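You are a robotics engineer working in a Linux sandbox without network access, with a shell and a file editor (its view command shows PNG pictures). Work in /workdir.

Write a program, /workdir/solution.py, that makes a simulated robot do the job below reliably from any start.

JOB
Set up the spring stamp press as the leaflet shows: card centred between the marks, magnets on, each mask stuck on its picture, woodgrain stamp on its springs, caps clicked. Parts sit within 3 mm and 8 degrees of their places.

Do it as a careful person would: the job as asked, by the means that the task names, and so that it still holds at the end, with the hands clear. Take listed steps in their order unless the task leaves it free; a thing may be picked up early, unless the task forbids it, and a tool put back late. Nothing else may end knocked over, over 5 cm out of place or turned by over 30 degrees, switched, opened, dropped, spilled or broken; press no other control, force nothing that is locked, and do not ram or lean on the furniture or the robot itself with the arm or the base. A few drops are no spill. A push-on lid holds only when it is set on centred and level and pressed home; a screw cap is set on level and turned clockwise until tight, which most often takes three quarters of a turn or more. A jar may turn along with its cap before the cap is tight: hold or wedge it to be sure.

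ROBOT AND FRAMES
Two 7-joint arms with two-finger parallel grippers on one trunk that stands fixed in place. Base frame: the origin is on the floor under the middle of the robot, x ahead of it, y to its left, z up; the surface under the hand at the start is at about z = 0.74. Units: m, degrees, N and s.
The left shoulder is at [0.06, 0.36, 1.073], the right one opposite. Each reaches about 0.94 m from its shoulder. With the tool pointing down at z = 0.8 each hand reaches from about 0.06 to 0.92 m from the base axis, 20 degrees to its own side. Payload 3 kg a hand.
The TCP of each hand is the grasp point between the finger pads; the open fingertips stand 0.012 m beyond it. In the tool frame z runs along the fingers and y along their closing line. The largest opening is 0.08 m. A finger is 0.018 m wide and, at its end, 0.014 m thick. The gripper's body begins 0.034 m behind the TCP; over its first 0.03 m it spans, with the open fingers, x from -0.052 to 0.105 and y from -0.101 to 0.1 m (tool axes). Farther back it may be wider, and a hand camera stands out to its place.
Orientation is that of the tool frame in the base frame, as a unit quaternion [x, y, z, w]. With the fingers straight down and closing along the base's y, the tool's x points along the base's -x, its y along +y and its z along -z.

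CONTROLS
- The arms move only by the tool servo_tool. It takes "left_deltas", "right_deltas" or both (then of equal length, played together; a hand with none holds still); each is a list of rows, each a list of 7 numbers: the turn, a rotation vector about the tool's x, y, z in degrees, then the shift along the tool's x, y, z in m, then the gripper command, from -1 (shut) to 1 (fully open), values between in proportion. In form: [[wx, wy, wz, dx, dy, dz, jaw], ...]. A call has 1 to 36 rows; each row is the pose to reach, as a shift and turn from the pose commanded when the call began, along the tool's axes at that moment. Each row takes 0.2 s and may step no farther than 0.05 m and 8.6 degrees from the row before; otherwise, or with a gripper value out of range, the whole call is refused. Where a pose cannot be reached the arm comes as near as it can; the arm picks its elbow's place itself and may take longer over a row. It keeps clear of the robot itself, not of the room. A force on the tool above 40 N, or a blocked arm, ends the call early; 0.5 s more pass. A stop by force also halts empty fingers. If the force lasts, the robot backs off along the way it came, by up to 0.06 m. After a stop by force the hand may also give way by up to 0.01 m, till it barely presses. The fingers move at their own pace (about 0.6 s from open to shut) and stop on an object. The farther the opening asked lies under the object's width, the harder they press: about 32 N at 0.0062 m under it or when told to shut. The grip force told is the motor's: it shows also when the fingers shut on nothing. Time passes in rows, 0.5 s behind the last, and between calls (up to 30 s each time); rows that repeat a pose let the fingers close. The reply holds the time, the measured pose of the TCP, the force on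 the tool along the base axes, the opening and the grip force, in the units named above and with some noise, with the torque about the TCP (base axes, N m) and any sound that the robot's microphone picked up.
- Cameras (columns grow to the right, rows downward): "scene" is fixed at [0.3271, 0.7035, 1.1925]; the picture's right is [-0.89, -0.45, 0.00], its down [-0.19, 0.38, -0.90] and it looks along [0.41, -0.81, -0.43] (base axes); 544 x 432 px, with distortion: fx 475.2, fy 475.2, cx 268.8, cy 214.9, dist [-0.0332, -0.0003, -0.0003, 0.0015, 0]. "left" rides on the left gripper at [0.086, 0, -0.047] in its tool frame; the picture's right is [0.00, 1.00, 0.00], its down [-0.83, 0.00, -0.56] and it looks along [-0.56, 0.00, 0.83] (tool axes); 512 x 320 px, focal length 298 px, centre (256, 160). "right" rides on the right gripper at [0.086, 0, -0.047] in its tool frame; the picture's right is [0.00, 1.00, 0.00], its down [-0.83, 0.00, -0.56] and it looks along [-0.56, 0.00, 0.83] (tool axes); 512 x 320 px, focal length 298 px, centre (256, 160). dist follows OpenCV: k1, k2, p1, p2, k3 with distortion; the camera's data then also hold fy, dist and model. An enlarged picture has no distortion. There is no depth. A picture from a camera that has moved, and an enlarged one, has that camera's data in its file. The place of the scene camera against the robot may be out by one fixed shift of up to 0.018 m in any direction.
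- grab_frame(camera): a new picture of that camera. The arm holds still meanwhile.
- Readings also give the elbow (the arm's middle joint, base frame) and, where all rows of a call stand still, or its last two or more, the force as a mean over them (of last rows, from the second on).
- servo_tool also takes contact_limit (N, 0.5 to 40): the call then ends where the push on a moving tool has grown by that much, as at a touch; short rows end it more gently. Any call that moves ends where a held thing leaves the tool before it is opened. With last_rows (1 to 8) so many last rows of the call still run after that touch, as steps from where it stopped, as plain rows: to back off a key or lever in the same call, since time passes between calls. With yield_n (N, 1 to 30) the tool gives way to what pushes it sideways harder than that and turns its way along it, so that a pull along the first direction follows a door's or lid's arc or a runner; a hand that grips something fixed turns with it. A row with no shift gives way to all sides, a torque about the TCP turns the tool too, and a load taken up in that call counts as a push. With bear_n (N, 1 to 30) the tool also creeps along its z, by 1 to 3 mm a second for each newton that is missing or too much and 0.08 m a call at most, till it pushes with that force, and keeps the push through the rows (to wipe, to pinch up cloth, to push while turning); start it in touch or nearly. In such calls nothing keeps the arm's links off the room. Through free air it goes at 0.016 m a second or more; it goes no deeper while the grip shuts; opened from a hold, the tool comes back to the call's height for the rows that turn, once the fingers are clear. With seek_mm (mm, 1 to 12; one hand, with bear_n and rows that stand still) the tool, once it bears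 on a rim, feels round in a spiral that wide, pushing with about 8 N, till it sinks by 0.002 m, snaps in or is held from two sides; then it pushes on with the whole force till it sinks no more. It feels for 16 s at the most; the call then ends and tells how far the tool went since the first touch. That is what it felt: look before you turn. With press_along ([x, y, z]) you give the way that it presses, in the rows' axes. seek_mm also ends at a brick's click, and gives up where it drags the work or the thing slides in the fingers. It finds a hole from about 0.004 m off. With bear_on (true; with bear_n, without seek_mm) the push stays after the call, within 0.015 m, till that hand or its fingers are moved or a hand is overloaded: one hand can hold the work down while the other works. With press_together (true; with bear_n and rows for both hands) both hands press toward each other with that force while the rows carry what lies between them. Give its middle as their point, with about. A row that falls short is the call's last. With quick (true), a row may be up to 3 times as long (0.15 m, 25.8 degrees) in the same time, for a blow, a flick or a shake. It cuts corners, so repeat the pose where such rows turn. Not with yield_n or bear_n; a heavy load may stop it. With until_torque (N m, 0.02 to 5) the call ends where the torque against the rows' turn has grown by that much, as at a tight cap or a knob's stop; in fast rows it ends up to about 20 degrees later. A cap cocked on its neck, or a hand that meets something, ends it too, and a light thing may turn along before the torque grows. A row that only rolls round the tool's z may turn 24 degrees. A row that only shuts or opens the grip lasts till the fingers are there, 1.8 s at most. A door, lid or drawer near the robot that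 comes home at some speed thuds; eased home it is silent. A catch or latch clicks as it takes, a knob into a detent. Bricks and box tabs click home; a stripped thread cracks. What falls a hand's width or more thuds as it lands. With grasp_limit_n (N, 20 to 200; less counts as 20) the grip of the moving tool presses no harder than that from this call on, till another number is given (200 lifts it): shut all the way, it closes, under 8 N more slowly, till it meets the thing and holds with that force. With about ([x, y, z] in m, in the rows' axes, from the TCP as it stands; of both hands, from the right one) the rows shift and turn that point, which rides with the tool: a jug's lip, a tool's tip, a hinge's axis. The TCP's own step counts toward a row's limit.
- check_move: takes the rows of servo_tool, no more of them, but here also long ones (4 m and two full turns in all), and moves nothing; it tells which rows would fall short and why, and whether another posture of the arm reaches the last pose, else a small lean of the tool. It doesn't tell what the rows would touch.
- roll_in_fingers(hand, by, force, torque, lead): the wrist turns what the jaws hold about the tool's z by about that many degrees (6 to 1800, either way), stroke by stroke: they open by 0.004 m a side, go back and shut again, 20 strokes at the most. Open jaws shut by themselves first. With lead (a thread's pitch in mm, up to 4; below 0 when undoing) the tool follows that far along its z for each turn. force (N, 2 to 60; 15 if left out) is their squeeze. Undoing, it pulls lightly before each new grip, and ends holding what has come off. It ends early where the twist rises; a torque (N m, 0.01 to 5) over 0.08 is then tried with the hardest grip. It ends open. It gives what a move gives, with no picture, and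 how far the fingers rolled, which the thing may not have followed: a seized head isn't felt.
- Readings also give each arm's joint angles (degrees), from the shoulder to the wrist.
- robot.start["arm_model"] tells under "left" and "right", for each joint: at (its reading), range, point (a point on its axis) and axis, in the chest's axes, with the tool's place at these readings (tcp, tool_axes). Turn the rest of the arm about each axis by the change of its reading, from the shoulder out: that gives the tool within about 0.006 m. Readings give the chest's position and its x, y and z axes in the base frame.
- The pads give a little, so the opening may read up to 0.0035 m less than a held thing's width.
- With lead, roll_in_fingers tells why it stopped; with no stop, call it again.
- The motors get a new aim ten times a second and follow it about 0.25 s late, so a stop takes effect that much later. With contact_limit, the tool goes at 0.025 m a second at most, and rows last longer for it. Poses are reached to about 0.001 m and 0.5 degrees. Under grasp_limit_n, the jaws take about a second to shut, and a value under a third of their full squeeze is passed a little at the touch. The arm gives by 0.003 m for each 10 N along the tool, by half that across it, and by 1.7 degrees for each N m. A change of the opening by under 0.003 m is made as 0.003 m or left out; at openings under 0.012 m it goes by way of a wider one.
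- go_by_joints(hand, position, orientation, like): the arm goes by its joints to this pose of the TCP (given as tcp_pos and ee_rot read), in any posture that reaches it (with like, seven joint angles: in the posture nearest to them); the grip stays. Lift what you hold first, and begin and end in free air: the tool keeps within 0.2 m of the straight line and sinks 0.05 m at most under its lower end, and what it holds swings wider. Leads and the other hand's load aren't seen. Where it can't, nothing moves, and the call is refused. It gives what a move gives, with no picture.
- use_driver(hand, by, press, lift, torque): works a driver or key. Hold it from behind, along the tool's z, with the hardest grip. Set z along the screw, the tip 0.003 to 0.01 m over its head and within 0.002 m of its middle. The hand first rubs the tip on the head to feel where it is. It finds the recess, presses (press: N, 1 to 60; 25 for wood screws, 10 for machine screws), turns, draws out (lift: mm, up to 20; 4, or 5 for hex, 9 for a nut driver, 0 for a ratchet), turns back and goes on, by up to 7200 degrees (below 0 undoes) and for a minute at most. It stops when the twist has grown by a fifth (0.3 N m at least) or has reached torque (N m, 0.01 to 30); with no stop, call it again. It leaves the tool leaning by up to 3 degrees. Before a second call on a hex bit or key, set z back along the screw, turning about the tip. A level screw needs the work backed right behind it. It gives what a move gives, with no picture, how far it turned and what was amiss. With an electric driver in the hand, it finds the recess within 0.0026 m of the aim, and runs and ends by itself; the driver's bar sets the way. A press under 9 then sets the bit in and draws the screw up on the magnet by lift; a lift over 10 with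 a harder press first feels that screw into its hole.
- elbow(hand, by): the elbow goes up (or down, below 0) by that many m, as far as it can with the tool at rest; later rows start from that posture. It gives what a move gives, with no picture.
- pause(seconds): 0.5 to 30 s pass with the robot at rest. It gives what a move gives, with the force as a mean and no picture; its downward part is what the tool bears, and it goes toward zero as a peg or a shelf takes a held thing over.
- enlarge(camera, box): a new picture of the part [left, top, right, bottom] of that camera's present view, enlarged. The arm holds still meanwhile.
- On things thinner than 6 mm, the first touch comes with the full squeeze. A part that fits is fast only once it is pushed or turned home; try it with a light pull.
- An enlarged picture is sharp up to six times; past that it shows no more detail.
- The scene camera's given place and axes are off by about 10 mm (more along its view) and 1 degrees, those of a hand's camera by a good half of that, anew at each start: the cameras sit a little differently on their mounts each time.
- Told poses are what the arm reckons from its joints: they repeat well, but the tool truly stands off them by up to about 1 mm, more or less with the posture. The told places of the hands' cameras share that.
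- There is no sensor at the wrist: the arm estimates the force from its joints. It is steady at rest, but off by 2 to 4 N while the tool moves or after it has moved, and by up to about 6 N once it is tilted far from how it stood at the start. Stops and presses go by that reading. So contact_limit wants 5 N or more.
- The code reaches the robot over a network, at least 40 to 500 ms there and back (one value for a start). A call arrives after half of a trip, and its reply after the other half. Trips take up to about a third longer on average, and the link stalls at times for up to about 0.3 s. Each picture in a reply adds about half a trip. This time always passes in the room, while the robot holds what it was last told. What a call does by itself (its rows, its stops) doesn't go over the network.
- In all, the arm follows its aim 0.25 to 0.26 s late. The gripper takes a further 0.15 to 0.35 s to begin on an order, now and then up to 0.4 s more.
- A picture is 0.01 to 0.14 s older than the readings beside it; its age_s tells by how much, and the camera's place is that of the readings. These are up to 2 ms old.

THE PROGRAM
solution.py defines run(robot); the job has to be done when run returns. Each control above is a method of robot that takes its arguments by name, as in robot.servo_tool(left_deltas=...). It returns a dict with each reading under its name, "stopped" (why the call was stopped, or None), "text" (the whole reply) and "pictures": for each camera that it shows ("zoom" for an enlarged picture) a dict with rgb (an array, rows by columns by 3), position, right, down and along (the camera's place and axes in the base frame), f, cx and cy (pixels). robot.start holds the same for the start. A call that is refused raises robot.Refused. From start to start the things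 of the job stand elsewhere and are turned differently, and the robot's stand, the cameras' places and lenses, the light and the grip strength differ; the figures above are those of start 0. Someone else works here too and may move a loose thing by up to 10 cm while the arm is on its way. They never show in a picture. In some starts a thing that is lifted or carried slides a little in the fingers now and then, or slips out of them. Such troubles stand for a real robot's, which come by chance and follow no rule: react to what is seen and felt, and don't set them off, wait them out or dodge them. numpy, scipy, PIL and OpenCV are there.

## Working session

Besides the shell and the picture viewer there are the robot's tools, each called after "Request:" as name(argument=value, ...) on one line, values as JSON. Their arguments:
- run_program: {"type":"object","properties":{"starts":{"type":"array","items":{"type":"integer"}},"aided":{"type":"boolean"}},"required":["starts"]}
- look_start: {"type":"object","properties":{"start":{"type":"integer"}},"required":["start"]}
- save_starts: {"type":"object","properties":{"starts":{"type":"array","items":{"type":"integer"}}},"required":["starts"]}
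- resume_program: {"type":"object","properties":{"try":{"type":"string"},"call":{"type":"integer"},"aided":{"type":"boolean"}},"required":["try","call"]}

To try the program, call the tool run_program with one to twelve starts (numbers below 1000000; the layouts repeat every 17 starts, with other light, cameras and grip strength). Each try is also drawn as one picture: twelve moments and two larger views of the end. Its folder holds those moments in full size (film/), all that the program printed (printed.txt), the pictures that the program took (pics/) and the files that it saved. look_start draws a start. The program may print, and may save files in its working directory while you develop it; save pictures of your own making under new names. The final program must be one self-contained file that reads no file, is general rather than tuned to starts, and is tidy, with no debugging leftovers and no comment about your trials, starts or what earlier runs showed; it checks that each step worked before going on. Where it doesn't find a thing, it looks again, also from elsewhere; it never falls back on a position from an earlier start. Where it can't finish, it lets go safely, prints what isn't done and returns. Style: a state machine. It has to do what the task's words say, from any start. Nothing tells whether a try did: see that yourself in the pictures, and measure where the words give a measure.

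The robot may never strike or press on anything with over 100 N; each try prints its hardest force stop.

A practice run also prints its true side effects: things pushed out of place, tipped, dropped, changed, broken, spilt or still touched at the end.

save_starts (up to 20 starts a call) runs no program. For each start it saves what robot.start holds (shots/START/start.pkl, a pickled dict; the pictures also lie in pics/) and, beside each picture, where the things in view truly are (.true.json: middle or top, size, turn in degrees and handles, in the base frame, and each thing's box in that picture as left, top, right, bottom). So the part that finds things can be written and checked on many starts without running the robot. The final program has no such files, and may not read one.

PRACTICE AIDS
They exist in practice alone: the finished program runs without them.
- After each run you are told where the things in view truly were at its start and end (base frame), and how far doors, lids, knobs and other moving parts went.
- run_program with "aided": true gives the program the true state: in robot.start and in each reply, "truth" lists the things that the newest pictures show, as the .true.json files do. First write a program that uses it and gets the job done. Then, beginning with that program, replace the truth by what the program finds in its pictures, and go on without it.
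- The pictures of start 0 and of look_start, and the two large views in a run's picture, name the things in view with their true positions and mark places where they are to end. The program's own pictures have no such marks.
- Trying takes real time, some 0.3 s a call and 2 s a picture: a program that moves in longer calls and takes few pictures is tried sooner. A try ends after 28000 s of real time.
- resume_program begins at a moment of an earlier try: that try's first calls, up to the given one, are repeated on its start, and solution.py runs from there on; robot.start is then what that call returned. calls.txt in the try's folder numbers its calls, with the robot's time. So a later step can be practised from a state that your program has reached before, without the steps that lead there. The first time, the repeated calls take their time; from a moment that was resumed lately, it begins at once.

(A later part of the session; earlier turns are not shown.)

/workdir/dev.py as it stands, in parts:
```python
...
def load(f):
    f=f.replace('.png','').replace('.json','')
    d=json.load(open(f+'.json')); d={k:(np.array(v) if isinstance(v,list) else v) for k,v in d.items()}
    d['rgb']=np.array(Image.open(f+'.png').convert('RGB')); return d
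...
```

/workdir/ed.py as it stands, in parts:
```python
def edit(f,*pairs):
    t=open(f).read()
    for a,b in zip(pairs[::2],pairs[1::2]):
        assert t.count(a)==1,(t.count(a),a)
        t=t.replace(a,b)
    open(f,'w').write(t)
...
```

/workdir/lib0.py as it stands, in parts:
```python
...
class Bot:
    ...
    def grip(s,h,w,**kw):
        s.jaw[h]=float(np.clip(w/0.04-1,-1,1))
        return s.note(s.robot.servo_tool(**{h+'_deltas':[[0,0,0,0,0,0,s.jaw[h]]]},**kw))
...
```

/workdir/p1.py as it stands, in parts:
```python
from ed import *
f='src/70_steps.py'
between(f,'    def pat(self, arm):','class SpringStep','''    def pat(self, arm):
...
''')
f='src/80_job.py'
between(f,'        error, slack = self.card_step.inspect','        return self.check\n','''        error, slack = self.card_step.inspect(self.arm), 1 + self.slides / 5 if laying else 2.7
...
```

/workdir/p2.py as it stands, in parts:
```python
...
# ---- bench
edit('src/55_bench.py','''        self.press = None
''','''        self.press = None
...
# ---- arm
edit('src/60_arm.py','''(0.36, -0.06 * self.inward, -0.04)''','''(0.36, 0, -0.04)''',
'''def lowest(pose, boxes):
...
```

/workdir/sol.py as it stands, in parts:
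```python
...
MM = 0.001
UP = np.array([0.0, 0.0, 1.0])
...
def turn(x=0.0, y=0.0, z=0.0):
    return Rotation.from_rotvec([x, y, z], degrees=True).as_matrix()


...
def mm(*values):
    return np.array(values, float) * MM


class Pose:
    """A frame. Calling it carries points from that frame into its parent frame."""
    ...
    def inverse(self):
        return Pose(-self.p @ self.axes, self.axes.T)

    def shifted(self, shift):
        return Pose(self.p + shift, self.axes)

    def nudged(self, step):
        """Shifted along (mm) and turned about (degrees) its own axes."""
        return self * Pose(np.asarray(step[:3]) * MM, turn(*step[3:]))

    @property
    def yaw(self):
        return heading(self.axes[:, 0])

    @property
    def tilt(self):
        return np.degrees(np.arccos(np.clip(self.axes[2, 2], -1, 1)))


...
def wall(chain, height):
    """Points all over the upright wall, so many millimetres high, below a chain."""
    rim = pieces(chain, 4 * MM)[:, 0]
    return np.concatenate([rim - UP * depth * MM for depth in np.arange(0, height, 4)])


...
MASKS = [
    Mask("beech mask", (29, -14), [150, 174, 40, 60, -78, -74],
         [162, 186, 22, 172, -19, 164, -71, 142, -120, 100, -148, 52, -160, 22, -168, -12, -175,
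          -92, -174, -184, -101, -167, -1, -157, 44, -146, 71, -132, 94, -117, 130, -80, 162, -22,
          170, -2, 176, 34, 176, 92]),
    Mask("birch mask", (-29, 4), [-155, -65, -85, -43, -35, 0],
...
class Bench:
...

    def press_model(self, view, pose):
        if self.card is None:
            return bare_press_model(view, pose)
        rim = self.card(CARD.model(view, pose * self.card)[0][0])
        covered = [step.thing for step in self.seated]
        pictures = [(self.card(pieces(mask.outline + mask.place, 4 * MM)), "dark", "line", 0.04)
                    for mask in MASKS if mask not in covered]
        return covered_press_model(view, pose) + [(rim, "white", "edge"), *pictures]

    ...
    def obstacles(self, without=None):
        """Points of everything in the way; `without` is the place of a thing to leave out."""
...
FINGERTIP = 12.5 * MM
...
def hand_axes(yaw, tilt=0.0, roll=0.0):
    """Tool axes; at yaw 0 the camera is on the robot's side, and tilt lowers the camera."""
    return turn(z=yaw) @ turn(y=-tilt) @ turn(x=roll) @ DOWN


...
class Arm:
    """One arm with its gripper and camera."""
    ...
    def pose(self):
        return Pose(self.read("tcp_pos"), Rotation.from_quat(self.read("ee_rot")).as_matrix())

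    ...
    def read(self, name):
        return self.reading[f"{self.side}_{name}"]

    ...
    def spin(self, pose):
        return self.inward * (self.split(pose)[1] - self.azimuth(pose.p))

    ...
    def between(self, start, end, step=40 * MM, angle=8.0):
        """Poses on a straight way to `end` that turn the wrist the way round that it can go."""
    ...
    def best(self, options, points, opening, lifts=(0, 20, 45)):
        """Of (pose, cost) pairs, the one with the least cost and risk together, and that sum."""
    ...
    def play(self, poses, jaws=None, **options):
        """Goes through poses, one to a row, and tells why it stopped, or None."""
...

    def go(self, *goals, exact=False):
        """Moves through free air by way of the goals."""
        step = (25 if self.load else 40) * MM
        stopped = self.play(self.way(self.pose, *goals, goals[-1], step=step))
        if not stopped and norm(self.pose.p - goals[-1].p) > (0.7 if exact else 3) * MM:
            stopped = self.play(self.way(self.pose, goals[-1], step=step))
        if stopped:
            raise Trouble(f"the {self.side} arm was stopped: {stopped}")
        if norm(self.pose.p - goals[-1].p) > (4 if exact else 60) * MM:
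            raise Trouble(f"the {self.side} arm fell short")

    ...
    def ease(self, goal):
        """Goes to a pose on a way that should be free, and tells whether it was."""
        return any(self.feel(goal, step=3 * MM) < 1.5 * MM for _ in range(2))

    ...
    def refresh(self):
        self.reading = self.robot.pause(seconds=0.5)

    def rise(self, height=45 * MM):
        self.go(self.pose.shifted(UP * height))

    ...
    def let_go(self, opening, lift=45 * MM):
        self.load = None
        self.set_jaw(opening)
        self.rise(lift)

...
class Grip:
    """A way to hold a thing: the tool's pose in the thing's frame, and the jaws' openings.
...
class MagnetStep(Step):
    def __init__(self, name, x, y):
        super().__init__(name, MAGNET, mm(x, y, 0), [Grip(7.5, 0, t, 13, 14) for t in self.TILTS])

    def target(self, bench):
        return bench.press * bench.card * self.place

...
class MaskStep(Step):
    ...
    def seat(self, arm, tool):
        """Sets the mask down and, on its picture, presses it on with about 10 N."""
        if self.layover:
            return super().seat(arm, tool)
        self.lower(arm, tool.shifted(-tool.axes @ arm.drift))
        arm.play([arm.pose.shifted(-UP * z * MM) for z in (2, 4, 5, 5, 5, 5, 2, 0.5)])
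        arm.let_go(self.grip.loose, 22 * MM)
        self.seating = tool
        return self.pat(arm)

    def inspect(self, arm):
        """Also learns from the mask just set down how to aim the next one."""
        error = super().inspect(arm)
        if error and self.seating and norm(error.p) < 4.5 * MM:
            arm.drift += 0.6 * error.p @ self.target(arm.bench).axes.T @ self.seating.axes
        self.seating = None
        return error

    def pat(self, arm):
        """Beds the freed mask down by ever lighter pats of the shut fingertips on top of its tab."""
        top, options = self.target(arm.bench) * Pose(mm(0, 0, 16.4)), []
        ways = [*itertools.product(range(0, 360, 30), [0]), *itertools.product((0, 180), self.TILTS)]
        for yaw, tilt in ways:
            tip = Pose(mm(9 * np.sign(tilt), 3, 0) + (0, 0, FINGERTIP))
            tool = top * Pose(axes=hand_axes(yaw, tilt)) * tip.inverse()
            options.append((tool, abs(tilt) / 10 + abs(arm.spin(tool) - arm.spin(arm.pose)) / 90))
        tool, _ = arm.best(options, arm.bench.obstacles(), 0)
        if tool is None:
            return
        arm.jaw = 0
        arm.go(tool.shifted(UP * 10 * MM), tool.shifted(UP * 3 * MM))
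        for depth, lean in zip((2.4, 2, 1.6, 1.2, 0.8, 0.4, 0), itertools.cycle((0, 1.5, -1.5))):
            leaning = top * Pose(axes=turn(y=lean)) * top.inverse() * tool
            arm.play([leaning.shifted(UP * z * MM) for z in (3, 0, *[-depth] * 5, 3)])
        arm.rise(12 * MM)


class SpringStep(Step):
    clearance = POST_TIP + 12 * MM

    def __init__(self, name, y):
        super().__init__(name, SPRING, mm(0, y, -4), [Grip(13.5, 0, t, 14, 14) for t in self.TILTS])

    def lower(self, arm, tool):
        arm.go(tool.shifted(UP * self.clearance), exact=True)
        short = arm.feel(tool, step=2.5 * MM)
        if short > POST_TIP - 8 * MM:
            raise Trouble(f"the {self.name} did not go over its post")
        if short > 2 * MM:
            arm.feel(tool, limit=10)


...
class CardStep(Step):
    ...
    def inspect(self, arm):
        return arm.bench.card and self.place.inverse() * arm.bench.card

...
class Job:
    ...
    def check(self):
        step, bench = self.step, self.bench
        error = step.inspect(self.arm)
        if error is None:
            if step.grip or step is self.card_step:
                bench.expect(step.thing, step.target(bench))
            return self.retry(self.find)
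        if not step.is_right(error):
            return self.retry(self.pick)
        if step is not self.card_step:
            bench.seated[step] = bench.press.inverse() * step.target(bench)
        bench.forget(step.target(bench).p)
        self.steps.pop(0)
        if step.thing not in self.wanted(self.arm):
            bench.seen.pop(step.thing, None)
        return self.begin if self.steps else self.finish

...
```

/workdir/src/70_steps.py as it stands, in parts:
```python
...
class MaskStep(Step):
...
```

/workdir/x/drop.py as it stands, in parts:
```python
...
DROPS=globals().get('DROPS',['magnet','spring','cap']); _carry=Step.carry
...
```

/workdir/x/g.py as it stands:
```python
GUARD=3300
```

```bash
cd /workdir; cat src/40_things.py
```

```text
# ---------------------------------------------------------------- the things of the kit

TABLE_ROUGHLY = 0.74
PLATEN_HEIGHT = 16 * MM     # above the table
POST_TIP = 49.5 * MM        # above the platen
RULER = box((-82.6, -70.4), (-82, 82), (-4, 4.2))
CORNER_MARKS = [mm((55 * x, 57 * y, 0), (55 * x, 71 * y, 0), (41 * x, 71 * y, 0))
                for x in (-1, 1) for y in (-1, 1)]
CROSS_LINES = [mm((0, -80, 0), (0, 80, 0)), mm((-68, 0, 0), (68, 0, 0))]
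PRESS_BULK = np.concatenate([wall(ring(4, 49.5, (0, y), 8), 50) for y in (-100, 100)]
                            + [wall(rectangle(6, 82, 4.2, (-76.5, 0)), 4),
                               wall(rectangle(85, 118, -6), 8)])


def ruler_outline(view, pose, length):
    """All of it but its foot on the side of the platen, which hides it."""
    rim = silhouette(view, pose, RULER, length)
    return rim[(rim[..., 2].min(1) > 0) | (rim[..., 0].mean(1) < -76 * MM)], "gold"


def bare_press_model(view, pose):
    marks = np.concatenate([pieces(mark, 3.5 * MM) for mark in CORNER_MARKS])
    marks = marks[norm(abs(marks.mean(1)) - mm(55, 71, 0), axis=1) > 3 * MM]
    cross = np.concatenate([pieces(line, 14 * MM) for line in CROSS_LINES])
    return [(marks, "white", "line", 0.04), (cross, "white", "line", 0.015),
            ruler_outline(view, pose, 12 * MM)]


def covered_press_model(view, pose):
    """What a card leaves to be seen of the press: the ruler and the ends of the cross lines."""
    cross = np.concatenate([pieces(line, 3 * MM) for line in CROSS_LINES])
    cross = cross[(abs(cross.mean(1)) > mm(57, 73, 1)).any(1)]
    return [(cross, "white", "line", 0.015), ruler_outline(view, pose, 5 * MM)]


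def guess_press(view, near, half, yaws):
    step, size = 2 * MM, 120 * MM
    ruler = contrast(drawn([RULER[[0, 2, 6, 4]]], size, step), 3)
    lines = contrast(drawn(CORNER_MARKS + CROSS_LINES, size, step, False), 4)
    return scan(view, near, half, step, yaws, yellow=spinning(ruler), lines=spinning(lines))[0]


def fit_bare_press(view, guess):
    """The press's pose in a view whose camera need not be calibrated yet, or None."""
    pose, _ = fit([view], bare_press_model, guess, "xyzZ", (8, 5))
    pose, share = fit([view], bare_press_model, pose, "xyzXYZ", (3, 2))
    return pose if share > 0.7 else None


def hidden(view, pose, outline, solid, margin):
    """Which pieces of an outline a view shows within the outline of a solid."""
    hull = cv2.convexHull(view.pixels(pose(solid)).astype(np.float32))
    least = -margin * view.scale(pose.p)
    return np.array([max(cv2.pointPolygonTest(hull, tuple(end), True) for end in ends) > least
                     for ends in view.pixels(pose(outline))])


class Thing:
    """A part of the kit.

    `span` is how much a close picture of it takes in, `sure` the share of its edges that make
    a finding, and `blur` how far (mm) they may seem to lie from their places.
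    """

    span, sure, blur = 70 * MM, 0.7, 0.7
    symmetries = [Pose()]

    def hunches(self, view, ground):
        """Poses that are worth a closer look when none of the guesses is borne out."""
        return []

    def held_model(self, view, pose):
        """The edges that tell how it sits between the fingers."""
        return self.model(view, pose)

    def is_shown(self, view, pose):
        return view.shows(pose(np.array(list(itertools.product(*self.bounds.T))))).sum() >= 6


class Round(Thing):
    """A small round part; its origin is the middle of its foot."""

    symmetries = [level((0, 0, 0), yaw) for yaw in range(0, 360, 15)]

    def __init__(self, name, cue, edges, profile):
        self.name, self.cue, self.edges = name, cue, edges
        self.solid = lathe(*profile)
        self.radius, self.height = np.max(profile, axis=0)
        self.middle = mm(0, 0, self.height / 2)
        self.bulk = wall(ring(self.radius, self.height, count=12), self.height)
        self.bounds = mm((-10, -10, 0), (10, 10, self.height))

    def model(self, view, pose):
        return [(silhouette(view, pose, self.solid, 4 * MM), *self.edges)]

    def is_lying(self, pose):
        return 45 < pose.tilt < 135

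    def ground(self, pose):
        """The height of what it rests on in that pose."""
        return pose(self.middle)[2] - (self.radius * MM if self.is_lying(pose) else self.middle[2])

    def stances(self, view, guess, reaches, within):
        """Fits of it where a view shows a guess: standing, and lying every way round."""
        pixel, ground = view.pixels(guess(self.middle)), self.ground(guess)
        centred = Pose(-self.middle)
        standing = level(view.at_height(pixel, ground + self.middle[2])) * centred
        yield fit([view], self.model, standing, "xy", reaches, within)
        middle = view.at_height(pixel, ground + self.radius * MM)
        for yaw in range(0, 360, 45):
            lying = Pose(middle, turn(z=yaw) @ turn(y=90)) * centred
            pose, share = fit([view], self.model, lying, "yzX", (6, *reaches), within)
            yield pose, share - 0.05

    def hunches(self, view, ground):
        """Where a view shows patches of its colour and about its size, the likeliest first."""
        full = 2 * self.radius * self.height
        found = patches(view, self.cue, ground + self.middle[2], 0.9 * self.radius)
        return ranked([(level(point - self.middle), -abs(np.log(area / full / 0.85)))
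                       for point, area in found], -0.75)

    def guesses(self, view, ground):
        found = []
        for hunch in self.hunches(view, ground):
            fits = self.stances(view, hunch, (5, 3, 2), 1)
            standing = next(fits)
            found.append(standing if standing[1] > 0.6 else max(fits, key=score))
        return ranked(found, 0.6)

    def settle(self, view, guess):
        best = sorted(self.stances(view, guess, (5, 3), 0.7), key=score)[-3:]
        return max((self.refine([view], pose) for pose, _ in best),
                   key=lambda result: result[1] - 0.1 * is_fallen(result[0]))

    def refine(self, views, pose):
        """The height of a lying part can be told only from two sides."""
        free = "xyz" if not self.is_lying(pose) else "xyzX" if len(views) > 1 else "yzX"
        return fit(views, self.model, pose, free, (3, 2, 1.5))

    def verify(self, view, target):
        return fit([view], self.model, target, "xy", (4, 3, 2, 1.5))


class Spring(Round):
    sure = 0.6

    def held_model(self, view, pose):
        """Too little of it shows between the fingers; its post will centre it."""
        return []

    def verify(self, view, target):
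        """Its coils must show to both sides of the post, in the lower half and in the upper."""
        facing = level(target.p, heading(view.pose.p - target.p))
        flanks = [box([0], side * np.linspace(4.8, 6.3, 4), np.arange(foot, foot + 13, 0.5))
                  for side in (-1, 1) for foot in (2, 17)]
        return target, ramp(view.plan(self.cue, facing, np.array(flanks)).mean(1).min(), 0, 0.3)


class Magnet(Round):
    """The foot of its knob is of no use for measuring: it is mirrored in the disc below."""

    DISC = pieces(ring(9.2, 5), 3 * MM)

    def model(self, view, pose):
        knob = silhouette(view, pose, self.solid, 3 * MM)
        disc = self.DISC[~hidden(view, pose, self.DISC, self.solid, MM)]
        return [(knob[knob[..., 2].min(1) > 7 * MM], *self.edges), (disc, "colour", "change")]

    def held_model(self, view, pose):
        """The near rim of the disc, where the red of the knob's mirror image ends."""
        facing = level((0, 0, 0), heading(pose.local(view.pose.p)))
        return [(facing(pieces(ring(9, 5)[[2, 1, 0, -2, -3]], 0.7 * MM)), *self.edges)]


class Cap(Round):
    FLIP = Pose(mm(0, 0, 18), turn(y=180))

    def settle(self, view, guess):
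        """Also tells its ends apart: the foot is the one with the bore."""
        pose, share = super().settle(view, guess)
        facing = pose if pose.local(view.pose.p)[2] > self.middle[2] else pose * self.FLIP
        bore, face = (view.plan("dark", facing, ring(radius, 18)[:, None]).mean()
                      for radius in (2.5, 6))
        return facing * self.FLIP if bore - face > 0.15 else facing, share

    def verify(self, view, target):
        return fit([view], self.model, target, "xyz", (4, 3, 2, 1.5))


class Mask(Thing):
    """A blue sheet with an upright tab at its origin; its shape is in tenths of a millimetre."""

    sure = 0.65
    middle = mm(0, 0, 3)
    TAB = box((-6, 6), (-0.8, 0.8), (0, 16.4))
    bulk = wall(rectangle(6, 0.8, 16.4), 16)
    bounds = mm((-24, -20, -0.5), (24, 20, 16.4))

    def __init__(self, name, place, vein, outline):
        self.name, self.place = name, mm(*place, 0)
        self.vein, self.outline = (np.c_[np.reshape(points, (-1, 2)), np.zeros(len(points) // 2)]
                                   * 0.1 * MM for points in (vein, outline + outline[:2]))
        self.area = cv2.contourArea((self.outline[:, :2] / MM).astype(np.float32))

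    def model(self, view, pose):
        rim, vein = pieces(self.outline[::-1], 2 * MM), pieces(self.vein, 2 * MM)
        rim, vein = (part[~hidden(view, pose, part, self.TAB, 0.5 * MM)] for part in (rim, vein))
        return [(rim, "blue", "edge", 0.03), (vein, "dark", "line", 0.04),
                (silhouette(view, pose, self.TAB, 3 * MM), "colour", "change", 0.03)]

    def guesses(self, view, ground):
        return ranked([(level(point - self.middle), -abs(np.log(area / (0.9 * self.area + 50))))
                       for point, area in patches(view, "sky", ground + self.middle[2], 4)], -1)

    def settle(self, view, guess):
        views, step = [view], 0.5 * MM

        def kernel(yaw):
            spin = level((0, 0, 0), yaw)
            tab = view.pixels(guess(spin(self.TAB))).astype(np.float32)
            tab = guess.local(view.at_height(cv2.convexHull(tab)[:, 0], guess.p[2]))
            return contrast(drawn([spin(self.outline), tab], 30 * MM, step), 5)

        tries = unlike(scan(view, guess, 38 * MM, step, range(0, 360, 6), blue=kernel), 5)
        tries += [tries[0] * level((0, 0, 0), 180)]
        results = [fit(views, self.model, fit(views, self.model, pose, "xyzZ", (2.5, 1.5))[0],
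                       "xyzZ", (0.8,), 0.3) for pose in tries]
        pose, share = max(results, key=score)
        return level(view.at_height(view.pixels(pose.p), max(pose.p[2], guess.p[2])), pose.yaw), share

    def refine(self, views, pose):
        return fit(views, self.model, pose, "xyzZ", (2.5, 1.5, 0.8))

    def verify(self, view, target):
        """The picture on the card has the same outline, so the blue within it must show too."""
        guess, _ = self.settle(view, target)
        guess = level(view.at_height(view.pixels(guess.p), target.p[2]), guess.yaw)
        pose, share = max((fit([view], self.model, start, "xyZ", (1.5, 1)) for start in (target, guess)),
                          key=score)
        inner = np.r_[0.55 * self.outline, 0.8 * self.outline]
        return pose, min(share, view.plan("azure", pose, inner[:, None]).mean())


class Card(Thing):
    """The card; its origin is the middle of its printed face."""

    name = "card"
    span, blur = 0.3, 1.3
    middle = mm(0, 0, 0)
    OUTLINE = rectangle(54, 70)
    bulk = wall(OUTLINE, 1)
    bounds = mm((-54, -70, -1), (54, 70, 0))

    def model(self, view, pose):
        """Being so bright, it looks a little larger than it is."""
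        rim = pieces(rectangle(54.35, 70.35), 7 * MM)
        return [(rim[norm(abs(rim.mean(1)) - mm(54, 70, 0), axis=1) > 17 * MM], "white", "edge")]

    def guesses(self, view, ground):
        step = 3 * MM
        kernel = contrast(drawn([self.OUTLINE], 105 * MM, step), 4)
        near = level(view.at_height(view.centre, ground + 12 * MM))
        found = scan(view, near, 0.3, step, range(0, 180, 4), paper=spinning(kernel))[0]
        return ranked([self.settle(view, found)], 0.5)

    def settle(self, view, guess):
        pose, _ = fit([view], self.model, guess, "xyzZ", (12, 8, 5))
        pose, share = fit([view], self.model, pose, "xyzZ", (2, 1.5))
        ink = np.concatenate([pieces(mask.outline + mask.place, MM)[:, 0] for mask in MASKS])
        ways = [pose, pose * level((0, 0, 0), 180)]
        darkness = [view.plan("dark", way, ink[:, None]).mean() for way in ways]
        return ways[np.argmax(darkness)], share

    def refine(self, views, pose):
        return fit(views, self.model, pose, "xyzZ", (4, 2, 1.5), self.blur)

    def verify(self, view, target):
        kernel = contrast(drawn([self.OUTLINE], 104 * MM, 2 * MM), 4)
        guess = scan(view, target, 0.14, 2 * MM, range(-30, 31, 3), paper=spinning(kernel))[0]
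        return max((fit([view], self.model, pose, "xyZ", (4, 2, 1.5), self.blur)
                    for pose in (target, guess)), key=score)


class Bar(Thing):
    """The clear stamp bar; its origin is the middle of its plate's underside."""

    name = "stamp bar"
    span, sure = 0.3, 0.55
    symmetries = [Pose(), level((0, 0, 0), 180)]
    middle = mm(0, 0, 22)
    PLATE = box((-25.8, 25.8), (-114, 114), (0, 8))
    KNOB = lathe((10.8, 8), (14.8, 17.5), (14.8, 32.3), (13.1, 34.1))
    bulk = np.r_[wall(rectangle(26, 114, 8), 12), wall(ring(15, 34.5), 26)]
    bounds = mm((-26, -114, -3.5), (26, 114, 8))

    def knob_model(self, view, pose):
        return [(silhouette(view, pose, self.KNOB, 4 * MM), "dark", "edge", 0.15)]

    def plate_model(self, view, pose):
        rim = silhouette(view, pose, self.PLATE, 8 * MM)
        return [(rim[~hidden(view, pose, rim, self.KNOB, MM)], "pale", "edge", 0.02)]

    def model(self, view, pose):
        return self.knob_model(view, pose) + self.plate_model(view, pose)

    def guesses(self, view, ground):
        found = [fit([view], self.knob_model, level(point - self.middle), "xy", (6, 3), 1.5)
                 for point, area in patches(view, "black", ground + self.middle[2], 14)
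                 if 400 < area < 1900]
        return ranked([self.settle(view, knob) for knob in ranked(found, 0.6)], 0.45)

    def settle(self, view, guess):
        step = 2 * MM
        kernel = spinning(contrast(drawn([rectangle(26, 114)], 130 * MM, step), 4))
        plan = view.plan("pale", guess, square(130 * MM, step) + UP * 4 * MM)
        ways = [(guess * level((0, 0, 0), yaw), (plan * kernel(yaw)).sum())
                for yaw in range(0, 180, 3)]
        results = []
        for way in unlike(ranked(ways, -np.inf), 4, 180):
            pose, _ = fit([view], self.model, way, "xyzZ", (12, 8))
            pose, share = fit([view], self.model, pose, "xyzXYZ", (8, 5, 3, 2), 0.7)
            results.append((pose, min(share, 0.1 + support(view, self.plate_model, pose))))
        return max(results, key=score)

    def refine(self, views, pose):
        return fit(views, self.model, pose, "xyzXYZ", (4, 3, 2), 0.7)

    def verify(self, view, target):
        return fit([view], self.model, target, "xyzXZ", (4, 3, 2), 0.7, damping=0.5)


CARD, BAR = Card(), Bar()
MAGNET = Magnet("magnet", "scarlet", ("red", "edge", 0.08), [(6.5, 4), (6.5, 18.8), (5.5, 20)])
SPRING = Spring("spring", "steel", ("paper", "edge", 0.04), [(6.8, 0.5), (6.8, 31.5)])
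CAP = Cap("cap", "yellow", ("ochre", "edge", 0.08), [(9, 0), (9, 16.8), (8, 18)])
MASKS = [
    Mask("beech mask", (29, -14), [150, 174, 40, 60, -78, -74],
         [162, 186, 22, 172, -19, 164, -71, 142, -120, 100, -148, 52, -160, 22, -168, -12, -175,
          -92, -174, -184, -101, -167, -1, -157, 44, -146, 71, -132, 94, -117, 130, -80, 162, -22,
          170, -2, 176, 34, 176, 92]),
    Mask("birch mask", (-29, 4), [-155, -65, -85, -43, -35, 0],
         [-100, 156, -134, 110, -154, 70, -162, 32, -164, -66, -146, -86, -56, -152, -14, -168, 28,
          -166, -10, -126, 50, -122, 84, -106, 76, -88, 46, -64, 102, -58, 128, -44, 94, -20, 86,
          -8, 122, 2, 140, 18, 124, 40, 146, 54, 140, 74, 166, 90, 138, 104, 104, 98, 92, 120, 68,
          114, 60, 162, 40, 134, 18, 120, 6, 170, -38, 120, -68, 72, -80, 126]),
    Mask("maple mask", (17, 40), [-48, -143, -23, -70, 43, 60, 100, 157],
         [122, 198, 82, 186, 52, 168, 12, 172, -8, 150, -28, 94, -34, 96, -42, 130, -54, 140, -72,
          144, -104, 176, -142, 122, -168, 114, -168, 82, -152, 32, -158, 28, -214, 40, -234, 36,
          -200, -34, -202, -58, -180, -82, -164, -92, -178, -110, -172, -118, -122, -136, -46,
          -144, -8, -186, 10, -196, 24, -194, 36, -182, 62, -196, 86, -200, 112, -186, 138, -182,
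          158, -168, 168, -154, 136, -120, 166, -114, 204, -94, 202, -74, 234, -22, 182, 8, 124,
          10, 150, 26, 170, 52, 174, 80, 162, 92, 132, 108, 138, 140, 126, 166]),
    Mask("small acorn mask", (-38, -53), [-45, 27, -20, 37, 5, 41, 30, 37, 48, 28],
         [10, 94, 0, 83, -25, 72, -48, 54, -55, 44, -56, 24, -42, -30, -26, -68, -4, -89, 16, -95,
          24, -92, 39, -79, 48, -61, 56, -14, 56, 10, 52, 41, 44, 60]),
    Mask("large acorn mask", (-5, -40), [-58, 58, -35, 65, 5, 53, 45, 13, 74, -56],
         [92, 106, 74, 111, 60, 101, 48, 98, 6, 98, -22, 93, -42, 86, -60, 71, -66, 54, -90, 29,
          -112, -16, -114, -47, -112, -68, -96, -92, -70, -105, -42, -111, 5, -105, 50, -87, 92,
          -55, 110, -36, 116, -16, 112, 22, 92, 68]),
]
```

```bash
cd /workdir; python3 - <<'E'
import glob,re
for d in sorted(glob.glob('runs/04[45]_start*')):
    o='';cur=None;yaw=''
    for l in open(d+'/log.txt'):
        m=re.search(r'find:(\w+)',l)
        if m: cur=m.group(1); o+=' |'+cur[:2] if cur in('beech','birch','maple','small','large') else ''
        m=re.search(r'op ([\d.]+) hand yaw (-?\d+) tilt (-?\d+)',l)
        if m: yaw=('E' if float(m.group(1))>.005 else 'F')+m.group(2)+'/'+m.group(3)
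        m=re.search(r'check \(([-\d.]+) ([-\d.]+)',l)
        if m and cur in('beech','birch','maple','small','large'): o+=' %s(%s,%s)'%(yaw,*m.groups())
    print(d[5:].replace('start',''),o)
E
```

```text
044_1  |be E10/-0(-0.1,0.2) |bi F-85/10(-0.0,-1.6) |ma F-131/-20(-0.4,0.1) |sm F-82/5(0.3,-0.2) |la
044_10  |be E11/0(0.4,-0.4) |bi F-165/-0(-2.4,1.6) E2/0(0.2,-0.5) |ma E-19/5(0.2,-0.4) |sm F-78/5(-1.3,0.1) |la
044_11  |be |be |be
044_13  |be E20/10(0.1,-4.0) E9/-0(0.6,-2.4) E9/-0(0.6,-2.5)
044_4  |be E4/-0(0.6,-0.5) |bi E19/-10(0.6,0.7) |ma E-26/5(-0.1,-0.0) |sm E6/0(-0.3,0.4) |la |la F81/20(0.2,0.7)
044_6  |be E3/0(0.1,-0.5) |bi F-82/20(0.2,0.1) |ma E-33/5(0.1,-1.1) |sm E-144/-0(-0.6,-1.0) |la F-119/20(0.4,-0.1)
044_8  |be E5/5(0.0,-1.8) |bi E-8/5(0.7,-1.0) |ma E-26/5(0.1,-1.0) |sm F-86/5(-1.9,0.5) |la
045_0  |be E18/10(-0.2,-1.4) |bi F-77/15(0.1,-1.1) |ma E-33/15(-0.5,1.2) |sm |sm |sm |sm
045_11  |be E13/10(0.3,0.5) |bi F-42/10(-0.9,0.4) |ma E-17/15(0.8,0.8) |sm F-76/5(0.5,0.1) |la
045_12  |be E6/0(-0.1,0.1) |bi F-78/10(0.7,-0.0) |ma E-33/5(0.3,-0.3) |sm F-94/5(-0.4,0.7) |la F-118/15(0.0,-0.1)
045_13  |be E19/10(-0.4,-1.8) |bi E34/10(1.4,-1.4) E8/-0(-1.1,0.6) |ma
045_14  |be E1/0(0.4,-0.3) |bi F-67/15(3.5,1.4) E2/-5(0.8,-0.1) |ma E-29/5(-0.0,-0.3) |sm F-89/5(-0.1,0.3) |la
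045_15  |be E8/-0(-0.3,0.2) |bi F-76/10(0.3,0.0) |ma E-22/5(1.1,0.9) |sm E-79/-0(-0.2,-0.3) |la F-41/15(-0.7,0.7)
045_16  |be E7/-5(1.5,-1.5) E-2/0(-0.7,0.1) |bi F-79/15(0.7,0.4) |ma E-31/5(-0.1,2.0) |sm
045_2  |be E15/5(-0.7,0.7) |bi F-31/15(-0.6,0.2) |ma E-15/10(1.1,1.3) |sm F-75/5(-0.6,-0.0) |la F-100/-20(0.1,-0.2)
045_3  |be E6/5(-0.4,0.3) |bi E21/5(0.2,-1.7) |ma F-85/-5(0.2,-0.3) |sm F-85/5(-0.4,-0.2) |la F-110/20(0.3,0.0)
045_5  |be E20/0(0.5,0.3) |bi F-75/10(0.1,0.9) |ma E-20/5(0.8,-0.4) |sm F-79/5(0.1,-0.3) |la
045_7  |be E-7/-0(0.3,-0.4) |bi E8/0(0.6,-0.5) |ma E-38/5(0.8,1.3) |sm E-10/-0(-0.3,0.4) |la E-32/-10(-0.5,-0.8)
045_9  |be E6/15(-0.4,0.0) |bi F1/15(-1.6,2.7) E1/-0(2.8,0.4) E2/-0(0.4,1.7) |ma |ma E-27/15(0.2,-0.8) |sm F-86/5(-0.1,0.6) |la
```

```bash
cd /workdir; cat x/drop.py; grep -c "left the tool" runs/04[2-5]_*/log.txt | grep -v ":0"; awk '{if($(NF-2)+0>7) print FILENAME, $0}' runs/045_*/times.txt | sort -k7 | awk '{print $(NF-2)}' | sort -n | uniq -c | tail -4; awk '{if($(NF-2)+0>8) print $2,$3,$(NF-2)}' runs/045_start2/times.txt; cat src/10_head.py
```

```text
# forced drops, once for each kind in DROPS
DROPS=globals().get('DROPS',['magnet','spring','cap']); _carry=Step.carry
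def _dropping(s,arm):
    if s.thing.name in DROPS and not getattr(s,'layover',None):
        DROPS.remove(s.thing.name); rng=np.random.default_rng(); b=arm.bench; k=rng.uniform(.15,.8)
        p=arm.pose.p*(1-k)+s.target(b).p*k; p[2]=b.table+rng.uniform(.085,.11)
        arm.travel(Pose(p,hand_axes(arm.azimuth(p)+rng.uniform(-30,30),rng.choice([20,28]) if isinstance(s.thing,Round) else 5)))
        d=turn(z=rng.uniform(0,360))@mm(12,0,0); arm.load=None; arm.play([arm.pose.shifted(d*i) for i in range(1,5)],[0,.05,.05,.05])
        open('log.txt','a').write(''); raise Trouble('DROP at %s'%p.round(3))
    return _carry(s,arm)
Step.carry=_dropping
runs/043_start5/log.txt:2
      2 +7.8
      1 +8.4
      1 +8.6
      1 +9.8
calibrate:card servo_tool +14.5
"""Sets up the spring stamp press as its leaflet shows.

Lengths are in metres and angles in degrees; the shapes of things are written in millimetres.
The frame of the press lies in the middle of its platen, x to the right, y to the far post.
"""
import contextlib
import itertools

import cv2
import numpy as np
from numpy.linalg import norm
from scipy import ndimage
from scipy.optimize import least_squares
from scipy.sparse.csgraph import connected_components
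from scipy.spatial import cKDTree
from scipy.spatial.transform import Rotation

MM = 0.001
UP = np.array([0.0, 0.0, 1.0])


class Trouble(Exception):
    """A step did not work."""
```

```bash
cd /workdir; cut -c1-200 runs/043_start5/log.txt | grep -n -B3 -A14 "left the tool" | head -60; nproc; free -g | head -2
```

```text
10- 153 #83   check (-0.5 0.9 0.0 | 0.6 t0.0) err(0.3 -0.3 0.5 y0.4 t0/0) card (-0.5 0.9 1.0 | 0.6 t0.0) press (666.4 46.1 756.0 | -88.3 t0.0) -> begin
11- 163 #89 find:far magnet (607.0 -274.1 745.0 | 0.0 t0.0) err(1.0 -0.1 -3.0 y0.0 t0/0)
12- 173 #95   pick (606.1 -274.2 747.5 | 0.0 t0.0) err(0.1 -0.2 -30.5 y0.0 t0/0) op 0.012 hand yaw 15 tilt 10 
13: 175 #96     STOP stopped in row 4 (right hand): the held thing left the tool; the commanded pose is now the measured one
14: 175 #96 !! carry:far magnet Trouble('the right arm was stopped: stopped in row 4 (right hand): the held thing left the tool; the commanded pose is now the measured one')
15- 182 #102   check None None card (-0.6 0.9 1.0 | 0.6 t0.0) press (666.8 46.2 755.8 | -88.4 t0.0) -> find
16- 187 #107 find:far magnet (605.5 -274.1 746.2 | 0.0 t0.0) err(0.5 -0.1 -1.8 y0.0 t0/0)
17- 198 #113   pick (605.3 -274.4 747.4 | 0.0 t0.0) err(0.3 -0.4 -30.6 y0.0 t0/0) op 0.012 hand yaw 15 tilt 10 
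18- 203 #115   held (0.5 -0.2 -2.8 | 0.1 t0.2) err(0.3 0.6 -2.1 y0.0 t0/0) op 0.012 conf (0.2 -0.0 0.0 | 0.1 t0.0) 0.96
19- 206 #117     feel short 0.4  [1.3, 0.6, -0.3]
20- 214 #123   check (1.4 -0.6 0.0 | 0.0 t0.0) err(0.3 -0.4 -0.2 y0.0 t0/0) card (-0.6 0.9 1.0 | 0.6 t0.0) press (666.8 46.3 755.8 | -88.3 t0.0) -> begin
21- 217 #126 find:near magnet (635.0 -227.6 744.8 | 0.0 t0.0) err(1.0 -0.6 -3.2 y0.0 t0/0)
22- 227 #132   pick (634.0 -227.9 747.6 | 0.0 t0.0) err(-0.0 0.1 -30.4 y0.0 t0/0) op 0.0122 hand yaw 15 tilt -0 
23- 230 #134   held (-0.1 0.2 0.0 | 0.1 t0.2) err(0.3 0.6 -0.4 y0.0 t0/0) op 0.012 conf (0.3 -0.1 0.0 | -0.1 t0.0) 0.86
24- 233 #136     feel short 0.6  [0.1, 0.4, -0.6]
25- 240 #142   check (1.0 0.2 0.0 | 0.0 t0.0) err(0.5 -0.3 -0.2 y0.0 t0/0) card (-0.6 0.9 1.0 | 0.6 t0.0) press (666.7 46.1 755.8 | -88.4 t0.0) -> begin
26- 250 #149 find:beech mask (793.8 256.0 748.0 | -70.2 t0.0) err(-0.2 -1.0 -0.0 y-0.2 t0/0)
27- 260 #155   pick (794.4 256.2 747.1 | -70.1 t0.0) err(0.4 0.2 -30.9 y0.9 t0/0) op 0.0115 hand yaw 20 tilt -0 
28- 264 #157   held (0.8 0.5 0.4 | 0.5 t0.2) err(0.8 -0.7 -0.2 y1.0 t0/0) op 0.0115 conf (0.5 -0.5 0.0 | 0.0 t0.0) 0.88
2
               total        used        free      shared  buff/cache   available
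Mem:               3           0           3           0           0           3
```

```bash
cd /workdir; cp -r src /tmp/src_045; cat > /tmp/e.py <<'E'
from ed import *
edit('src/60_arm.py',
'''    def go(self, *goals, exact=False):
        """Moves through free air by way of the goals."""
        step = (25 if self.load else 40) * MM
''','''    def tuck_elbow(self):
        """Raises the elbow, and so brings it in, if it has swung out toward a wall."""
        toward_wrist = self.pose((0, 0, -0.207)) - self.shoulder
        outward = self.inward * np.cross(toward_wrist, UP)
        if (self.read("elbow") - self.shoulder) @ outward > 25 * MM * norm(outward):
            with contextlib.suppress(self.robot.Refused):
                self.reading = self.robot.elbow(hand=self.side, by=0.1)

    def go(self, *goals, exact=False):
        """Moves through free air by way of the goals."""
        if self.inward * (self.bench.middle[1] - goals[-1].p[1]) > 0.22:
            self.tuck_elbow()
        step = (25 if self.load else 40) * MM
''')
edit('src/55_bench.py',
'''    def press_model(self, view, pose):
''','''    @property
    def settled_card(self):
        """Where the card will lie in the end: it creeps a little as each mask is pressed on."""
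        to_come = set(MASKS) - {step.thing for step in self.seated}
        return self.card.shifted(len(to_come) * mm(0.2, 0.2, 0))

    def press_model(self, view, pose):
''')
edit('src/70_steps.py',
'[Grip(7.5, 0, t, 13, 14) for t in self.TILTS])\n\n    def target(self, bench):\n        return bench.press * bench.card * self.place',
'[Grip(8.5, 0, t, 13, 14) for t in self.TILTS])\n\n    def target(self, bench):\n        return bench.press * bench.settled_card * self.place',
'arm.drift += 0.6 *','arm.drift += 0.4 *',
'return arm.bench.card and self.place.inverse() * arm.bench.card','return arm.bench.card and self.place.inverse() * arm.bench.settled_card',
'''        arm.let_go(self.grip.loose, 22 * MM)
        self.seating = tool
''','''        arm.let_go(self.grip.loose, 22 * MM)
        self.seating = tool
''')
between('src/70_steps.py','    def pat(self, arm):','class SpringStep','''    def pat(self, arm):
        """Beds the freed mask down by light pats on its sheet, a fingertip to each side of its tab.

        A small mask takes more pats to settle, and the fingers must keep close beside its tab.
        """
        target = self.target(arm.bench)
        opening, turning, count = (9 * MM, 180, 14) if self.thing.area < 500 else (17 * MM, 30, 8)
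        options = [(target * Grip(0, yaw, tilt).pose, abs(tilt) / 10)
                   for yaw in range(0, 360, turning) for tilt in self.TILTS]
        tool, _ = arm.best([(tool, cost + abs(arm.spin(tool) - arm.spin(arm.pose)) / 90)
                            for tool, cost in options], arm.bench.obstacles(), opening)
        if tool is None:
            return
        arm.jaw = opening
        arm.go(tool.shifted(UP * 22 * MM), exact=True)
        for _, depth, lean in zip(range(count), itertools.cycle((2, 1.4, 1.7, 1.3)),
                                  itertools.cycle((0, 1, -1))):
            leaning = tool * Pose(axes=turn(x=lean))
            arm.play([leaning.shifted(-UP * share * depth * MM)
                      for share in (-1, 0, 1, 1, 1, 0.7, 0.4, 0, -1)])
        arm.rise(25 * MM)


''')
edit('src/80_job.py','if step.grip or step is self.card_step:','if step.source or step is self.card_step:')
E
cat ed.py; python3 /tmp/e.py; sed -n '/def pat/,/^class Spring/p' src/70_steps.py; python3 -c "
import sol
print([round(m.area) for m in sol.MASKS])"; grep -n "__bool__\|def shifted" -A3 src/20_geometry.py
```

```text
def edit(f,*pairs):
    t=open(f).read()
    for a,b in zip(pairs[::2],pairs[1::2]):
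        assert t.count(a)==1,(t.count(a),a)
        t=t.replace(a,b)
    open(f,'w').write(t)
def between(f,a,b,new):
    t=open(f).read(); assert t.count(a)==1,(t.count(a),a)
    i=t.index(a); j=t.index(b,i) if b else len(t)
    open(f,'w').write(t[:i]+new+t[j:])
    def pat(self, arm):
        """Beds the freed mask down by light pats on its sheet, a fingertip to each side of its tab.

        A small mask takes more pats to settle, and the fingers must keep close beside its tab.
        """
        target = self.target(arm.bench)
        opening, turning, count = (9 * MM, 180, 14) if self.thing.area < 500 else (17 * MM, 30, 8)
        options = [(target * Grip(0, yaw, tilt).pose, abs(tilt) / 10)
                   for yaw in range(0, 360, turning) for tilt in self.TILTS]
        tool, _ = arm.best([(tool, cost + abs(arm.spin(tool) - arm.spin(arm.pose)) / 90)
                            for tool, cost in options], arm.bench.obstacles(), opening)
        if tool is None:
            return
        arm.jaw = opening
        arm.go(tool.shifted(UP * 22 * MM), exact=True)
        for _, depth, lean in zip(range(count), itertools.cycle((2, 1.4, 1.7, 1.3)),
                                  itertools.cycle((0, 1, -1))):
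            leaning = tool * Pose(axes=turn(x=lean))
            arm.play([leaning.shifted(-UP * share * depth * MM)
                      for share in (-1, 0, 1, 1, 1, 0.7, 0.4, 0, -1)])
        arm.rise(25 * MM)


class SpringStep(Step):
[978, 685, 1142, 151, 373]
42:    def shifted(self, shift):
43-        return Pose(self.p + shift, self.axes)
44-
45-    def nudged(self, step):
```

```bash
cd /workdir; cat > /tmp/e.py <<'E'
from ed import *
edit('src/70_steps.py','''        arm.go(tool.shifted(UP * 22 * MM), exact=True)
        for _, depth, lean in zip(range(count), itertools.cycle((2, 1.4, 1.7, 1.3)),
                                  itertools.cycle((0, 1, -1))):
            leaning = tool * Pose(axes=turn(x=lean))
            arm.play([leaning.shifted(-UP * share * depth * MM)
                      for share in (-1, 0, 1, 1, 1, 0.7, 0.4, 0, -1)])
''','''        arm.go(tool.shifted(UP * 24 * MM), exact=True)
        for index in range(count if arm.ease(tool.shifted(UP * 3 * MM)) else 0):
            depth, lean = (2, 1.4, 1.7, 1.3)[index % 4] * MM, (0, 1, -1)[index % 3]
            arm.play([(tool * Pose(axes=turn(x=lean))).shifted(-UP * share * depth)
                      for share in (-1, 0, 1, 1, 1, 0.7, 0.4, 0, -1)])
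''','arm.let_go(self.grip.loose, 22 * MM)','arm.let_go(self.grip.loose, 24 * MM)')
E
python3 /tmp/e.py
cat > x/calm2.py <<'E'
# dev only: logs the cost of each pat; pats again while the simulator is slow
_std=MaskStep.pat
def _tab(self,arm):
    top, options = self.target(arm.bench) * Pose(mm(0, 0, 16.4)), []
    for yaw, tilt in [*itertools.product(range(0, 360, 30), [0]), *itertools.product((0, 180), self.TILTS)]:
        tool = top * Pose(axes=hand_axes(yaw, tilt)) * Pose(mm(9 * np.sign(tilt), 3, 0) + (0, 0, FINGERTIP)).inverse()
        options.append((tool, abs(tilt) / 10 + abs(arm.spin(tool) - arm.spin(arm.pose)) / 90))
    tool, _ = arm.best(options, arm.bench.obstacles(), 0)
    if tool is None: return
    arm.jaw = 0
    arm.go(tool.shifted(UP * 10 * MM), tool.shifted(UP * 3 * MM))
    for depth, lean in zip((2.4, 2, 1.6, 1.2, 0.8), itertools.cycle((0, 1.5, -1.5))):
        leaning = top * Pose(axes=turn(y=lean)) * top.inverse() * tool
        arm.play([leaning.shifted(UP * z * MM) for z in (3, 0, *[-depth] * 5, 3)])
    arm.rise(12 * MM)
def _pat(self,arm):
    robot=arm.robot; out=open('taps.txt','a'); play=Arm.play; costs=[]
    def timed(a,poses,*k,**o):
        r=play(a,poses,*k,**o); costs.append('%s%.0f'%('' if len(poses) in(8,9) and not o else '.',robot.real/max(robot.took,.1))); costs.append('t%.0f'%(180-a.pose.tilt)) if o else 0; return r
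    Arm.play=timed
    try:
        for name,f in (('sheet',_std),('tab',_tab),('sheet',_std),('tab',_tab)):
            costs.clear(); f(self,arm); arm.refresh(); c=robot.real/max(robot.took,.1)
            print(self.name[:5],name,*costs,'=> %.0f'%c,file=out,flush=True)
            if c<6: break
    finally: Arm.play=play
MaskStep.pat=_pat
E
python3 - <<'E'
import pickle
T={s:pickle.load(open(f'/workdir/shots/{s}/start.pkl','rb')) for s in range(17)}
for s in (0,2,7,10,3): print(s,T[s]['left_tcp_pos'],T[s]['pictures']['scene']['f'])
open('/workdir/x/mix.py','w').write('''# dev only: some starts skip the masks and drop things
MODES=%r
_run=run; _leaflet=leaflet; DROPS=[]
def run(robot):
    global leaflet
    for f,drops in MODES:
        if abs(robot.start['pictures']['scene']['f']-f)<1e-3:
            DROPS[:]=drops; leaflet=lambda:[s for s in _leaflet() if not isinstance(s,MaskStep)]
    _run(robot)
'''%[(float(T[s]['pictures']['scene']['f']),d) for s,d in ((0,['spring','cap']),(2,['spring','cap']),(7,['stamp bar','cap']),(10,['spring','stamp bar']))])
E
cat x/mix.py; echo "GUARD=2700" > x/g.py; ./build x/dev.py x/log.py x/calm2.py x/mix.py x/drop.py x/g.py; python3 -c "import sol" ; N=120 timeout 300 python3 fake.py 039_start9 | tail -5; grep -n "elbow" fake.py
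```

```text
0 [0.6337, 0.2315, 1.0105] 475.2
2 [0.5854, 0.2519, 1.0894] 478.2
7 [0.616, 0.3202, 1.0713] 510.8
10 [0.4572, 0.2471, 1.0571] 485.9
3 [0.5091, 0.2408, 1.075] 471.4
# dev only: some starts skip the masks and drop things
MODES=[(475.2, ['spring', 'cap']), (478.2, ['spring', 'cap']), (510.8, ['stamp bar', 'cap']), (485.9, ['spring', 'stamp bar'])]
_run=run; _leaflet=leaflet; DROPS=[]
def run(robot):
    global leaflet
    for f,drops in MODES:
        if abs(robot.start['pictures']['scene']['f']-f)<1e-3:
            DROPS[:]=drops; leaflet=lambda:[s for s in _leaflet() if not isinstance(s,MaskStep)]
    _run(robot)
calib !the press do not agree recov calib !the press do not agree recov calib !the press do not agree recov SKIP card be
```

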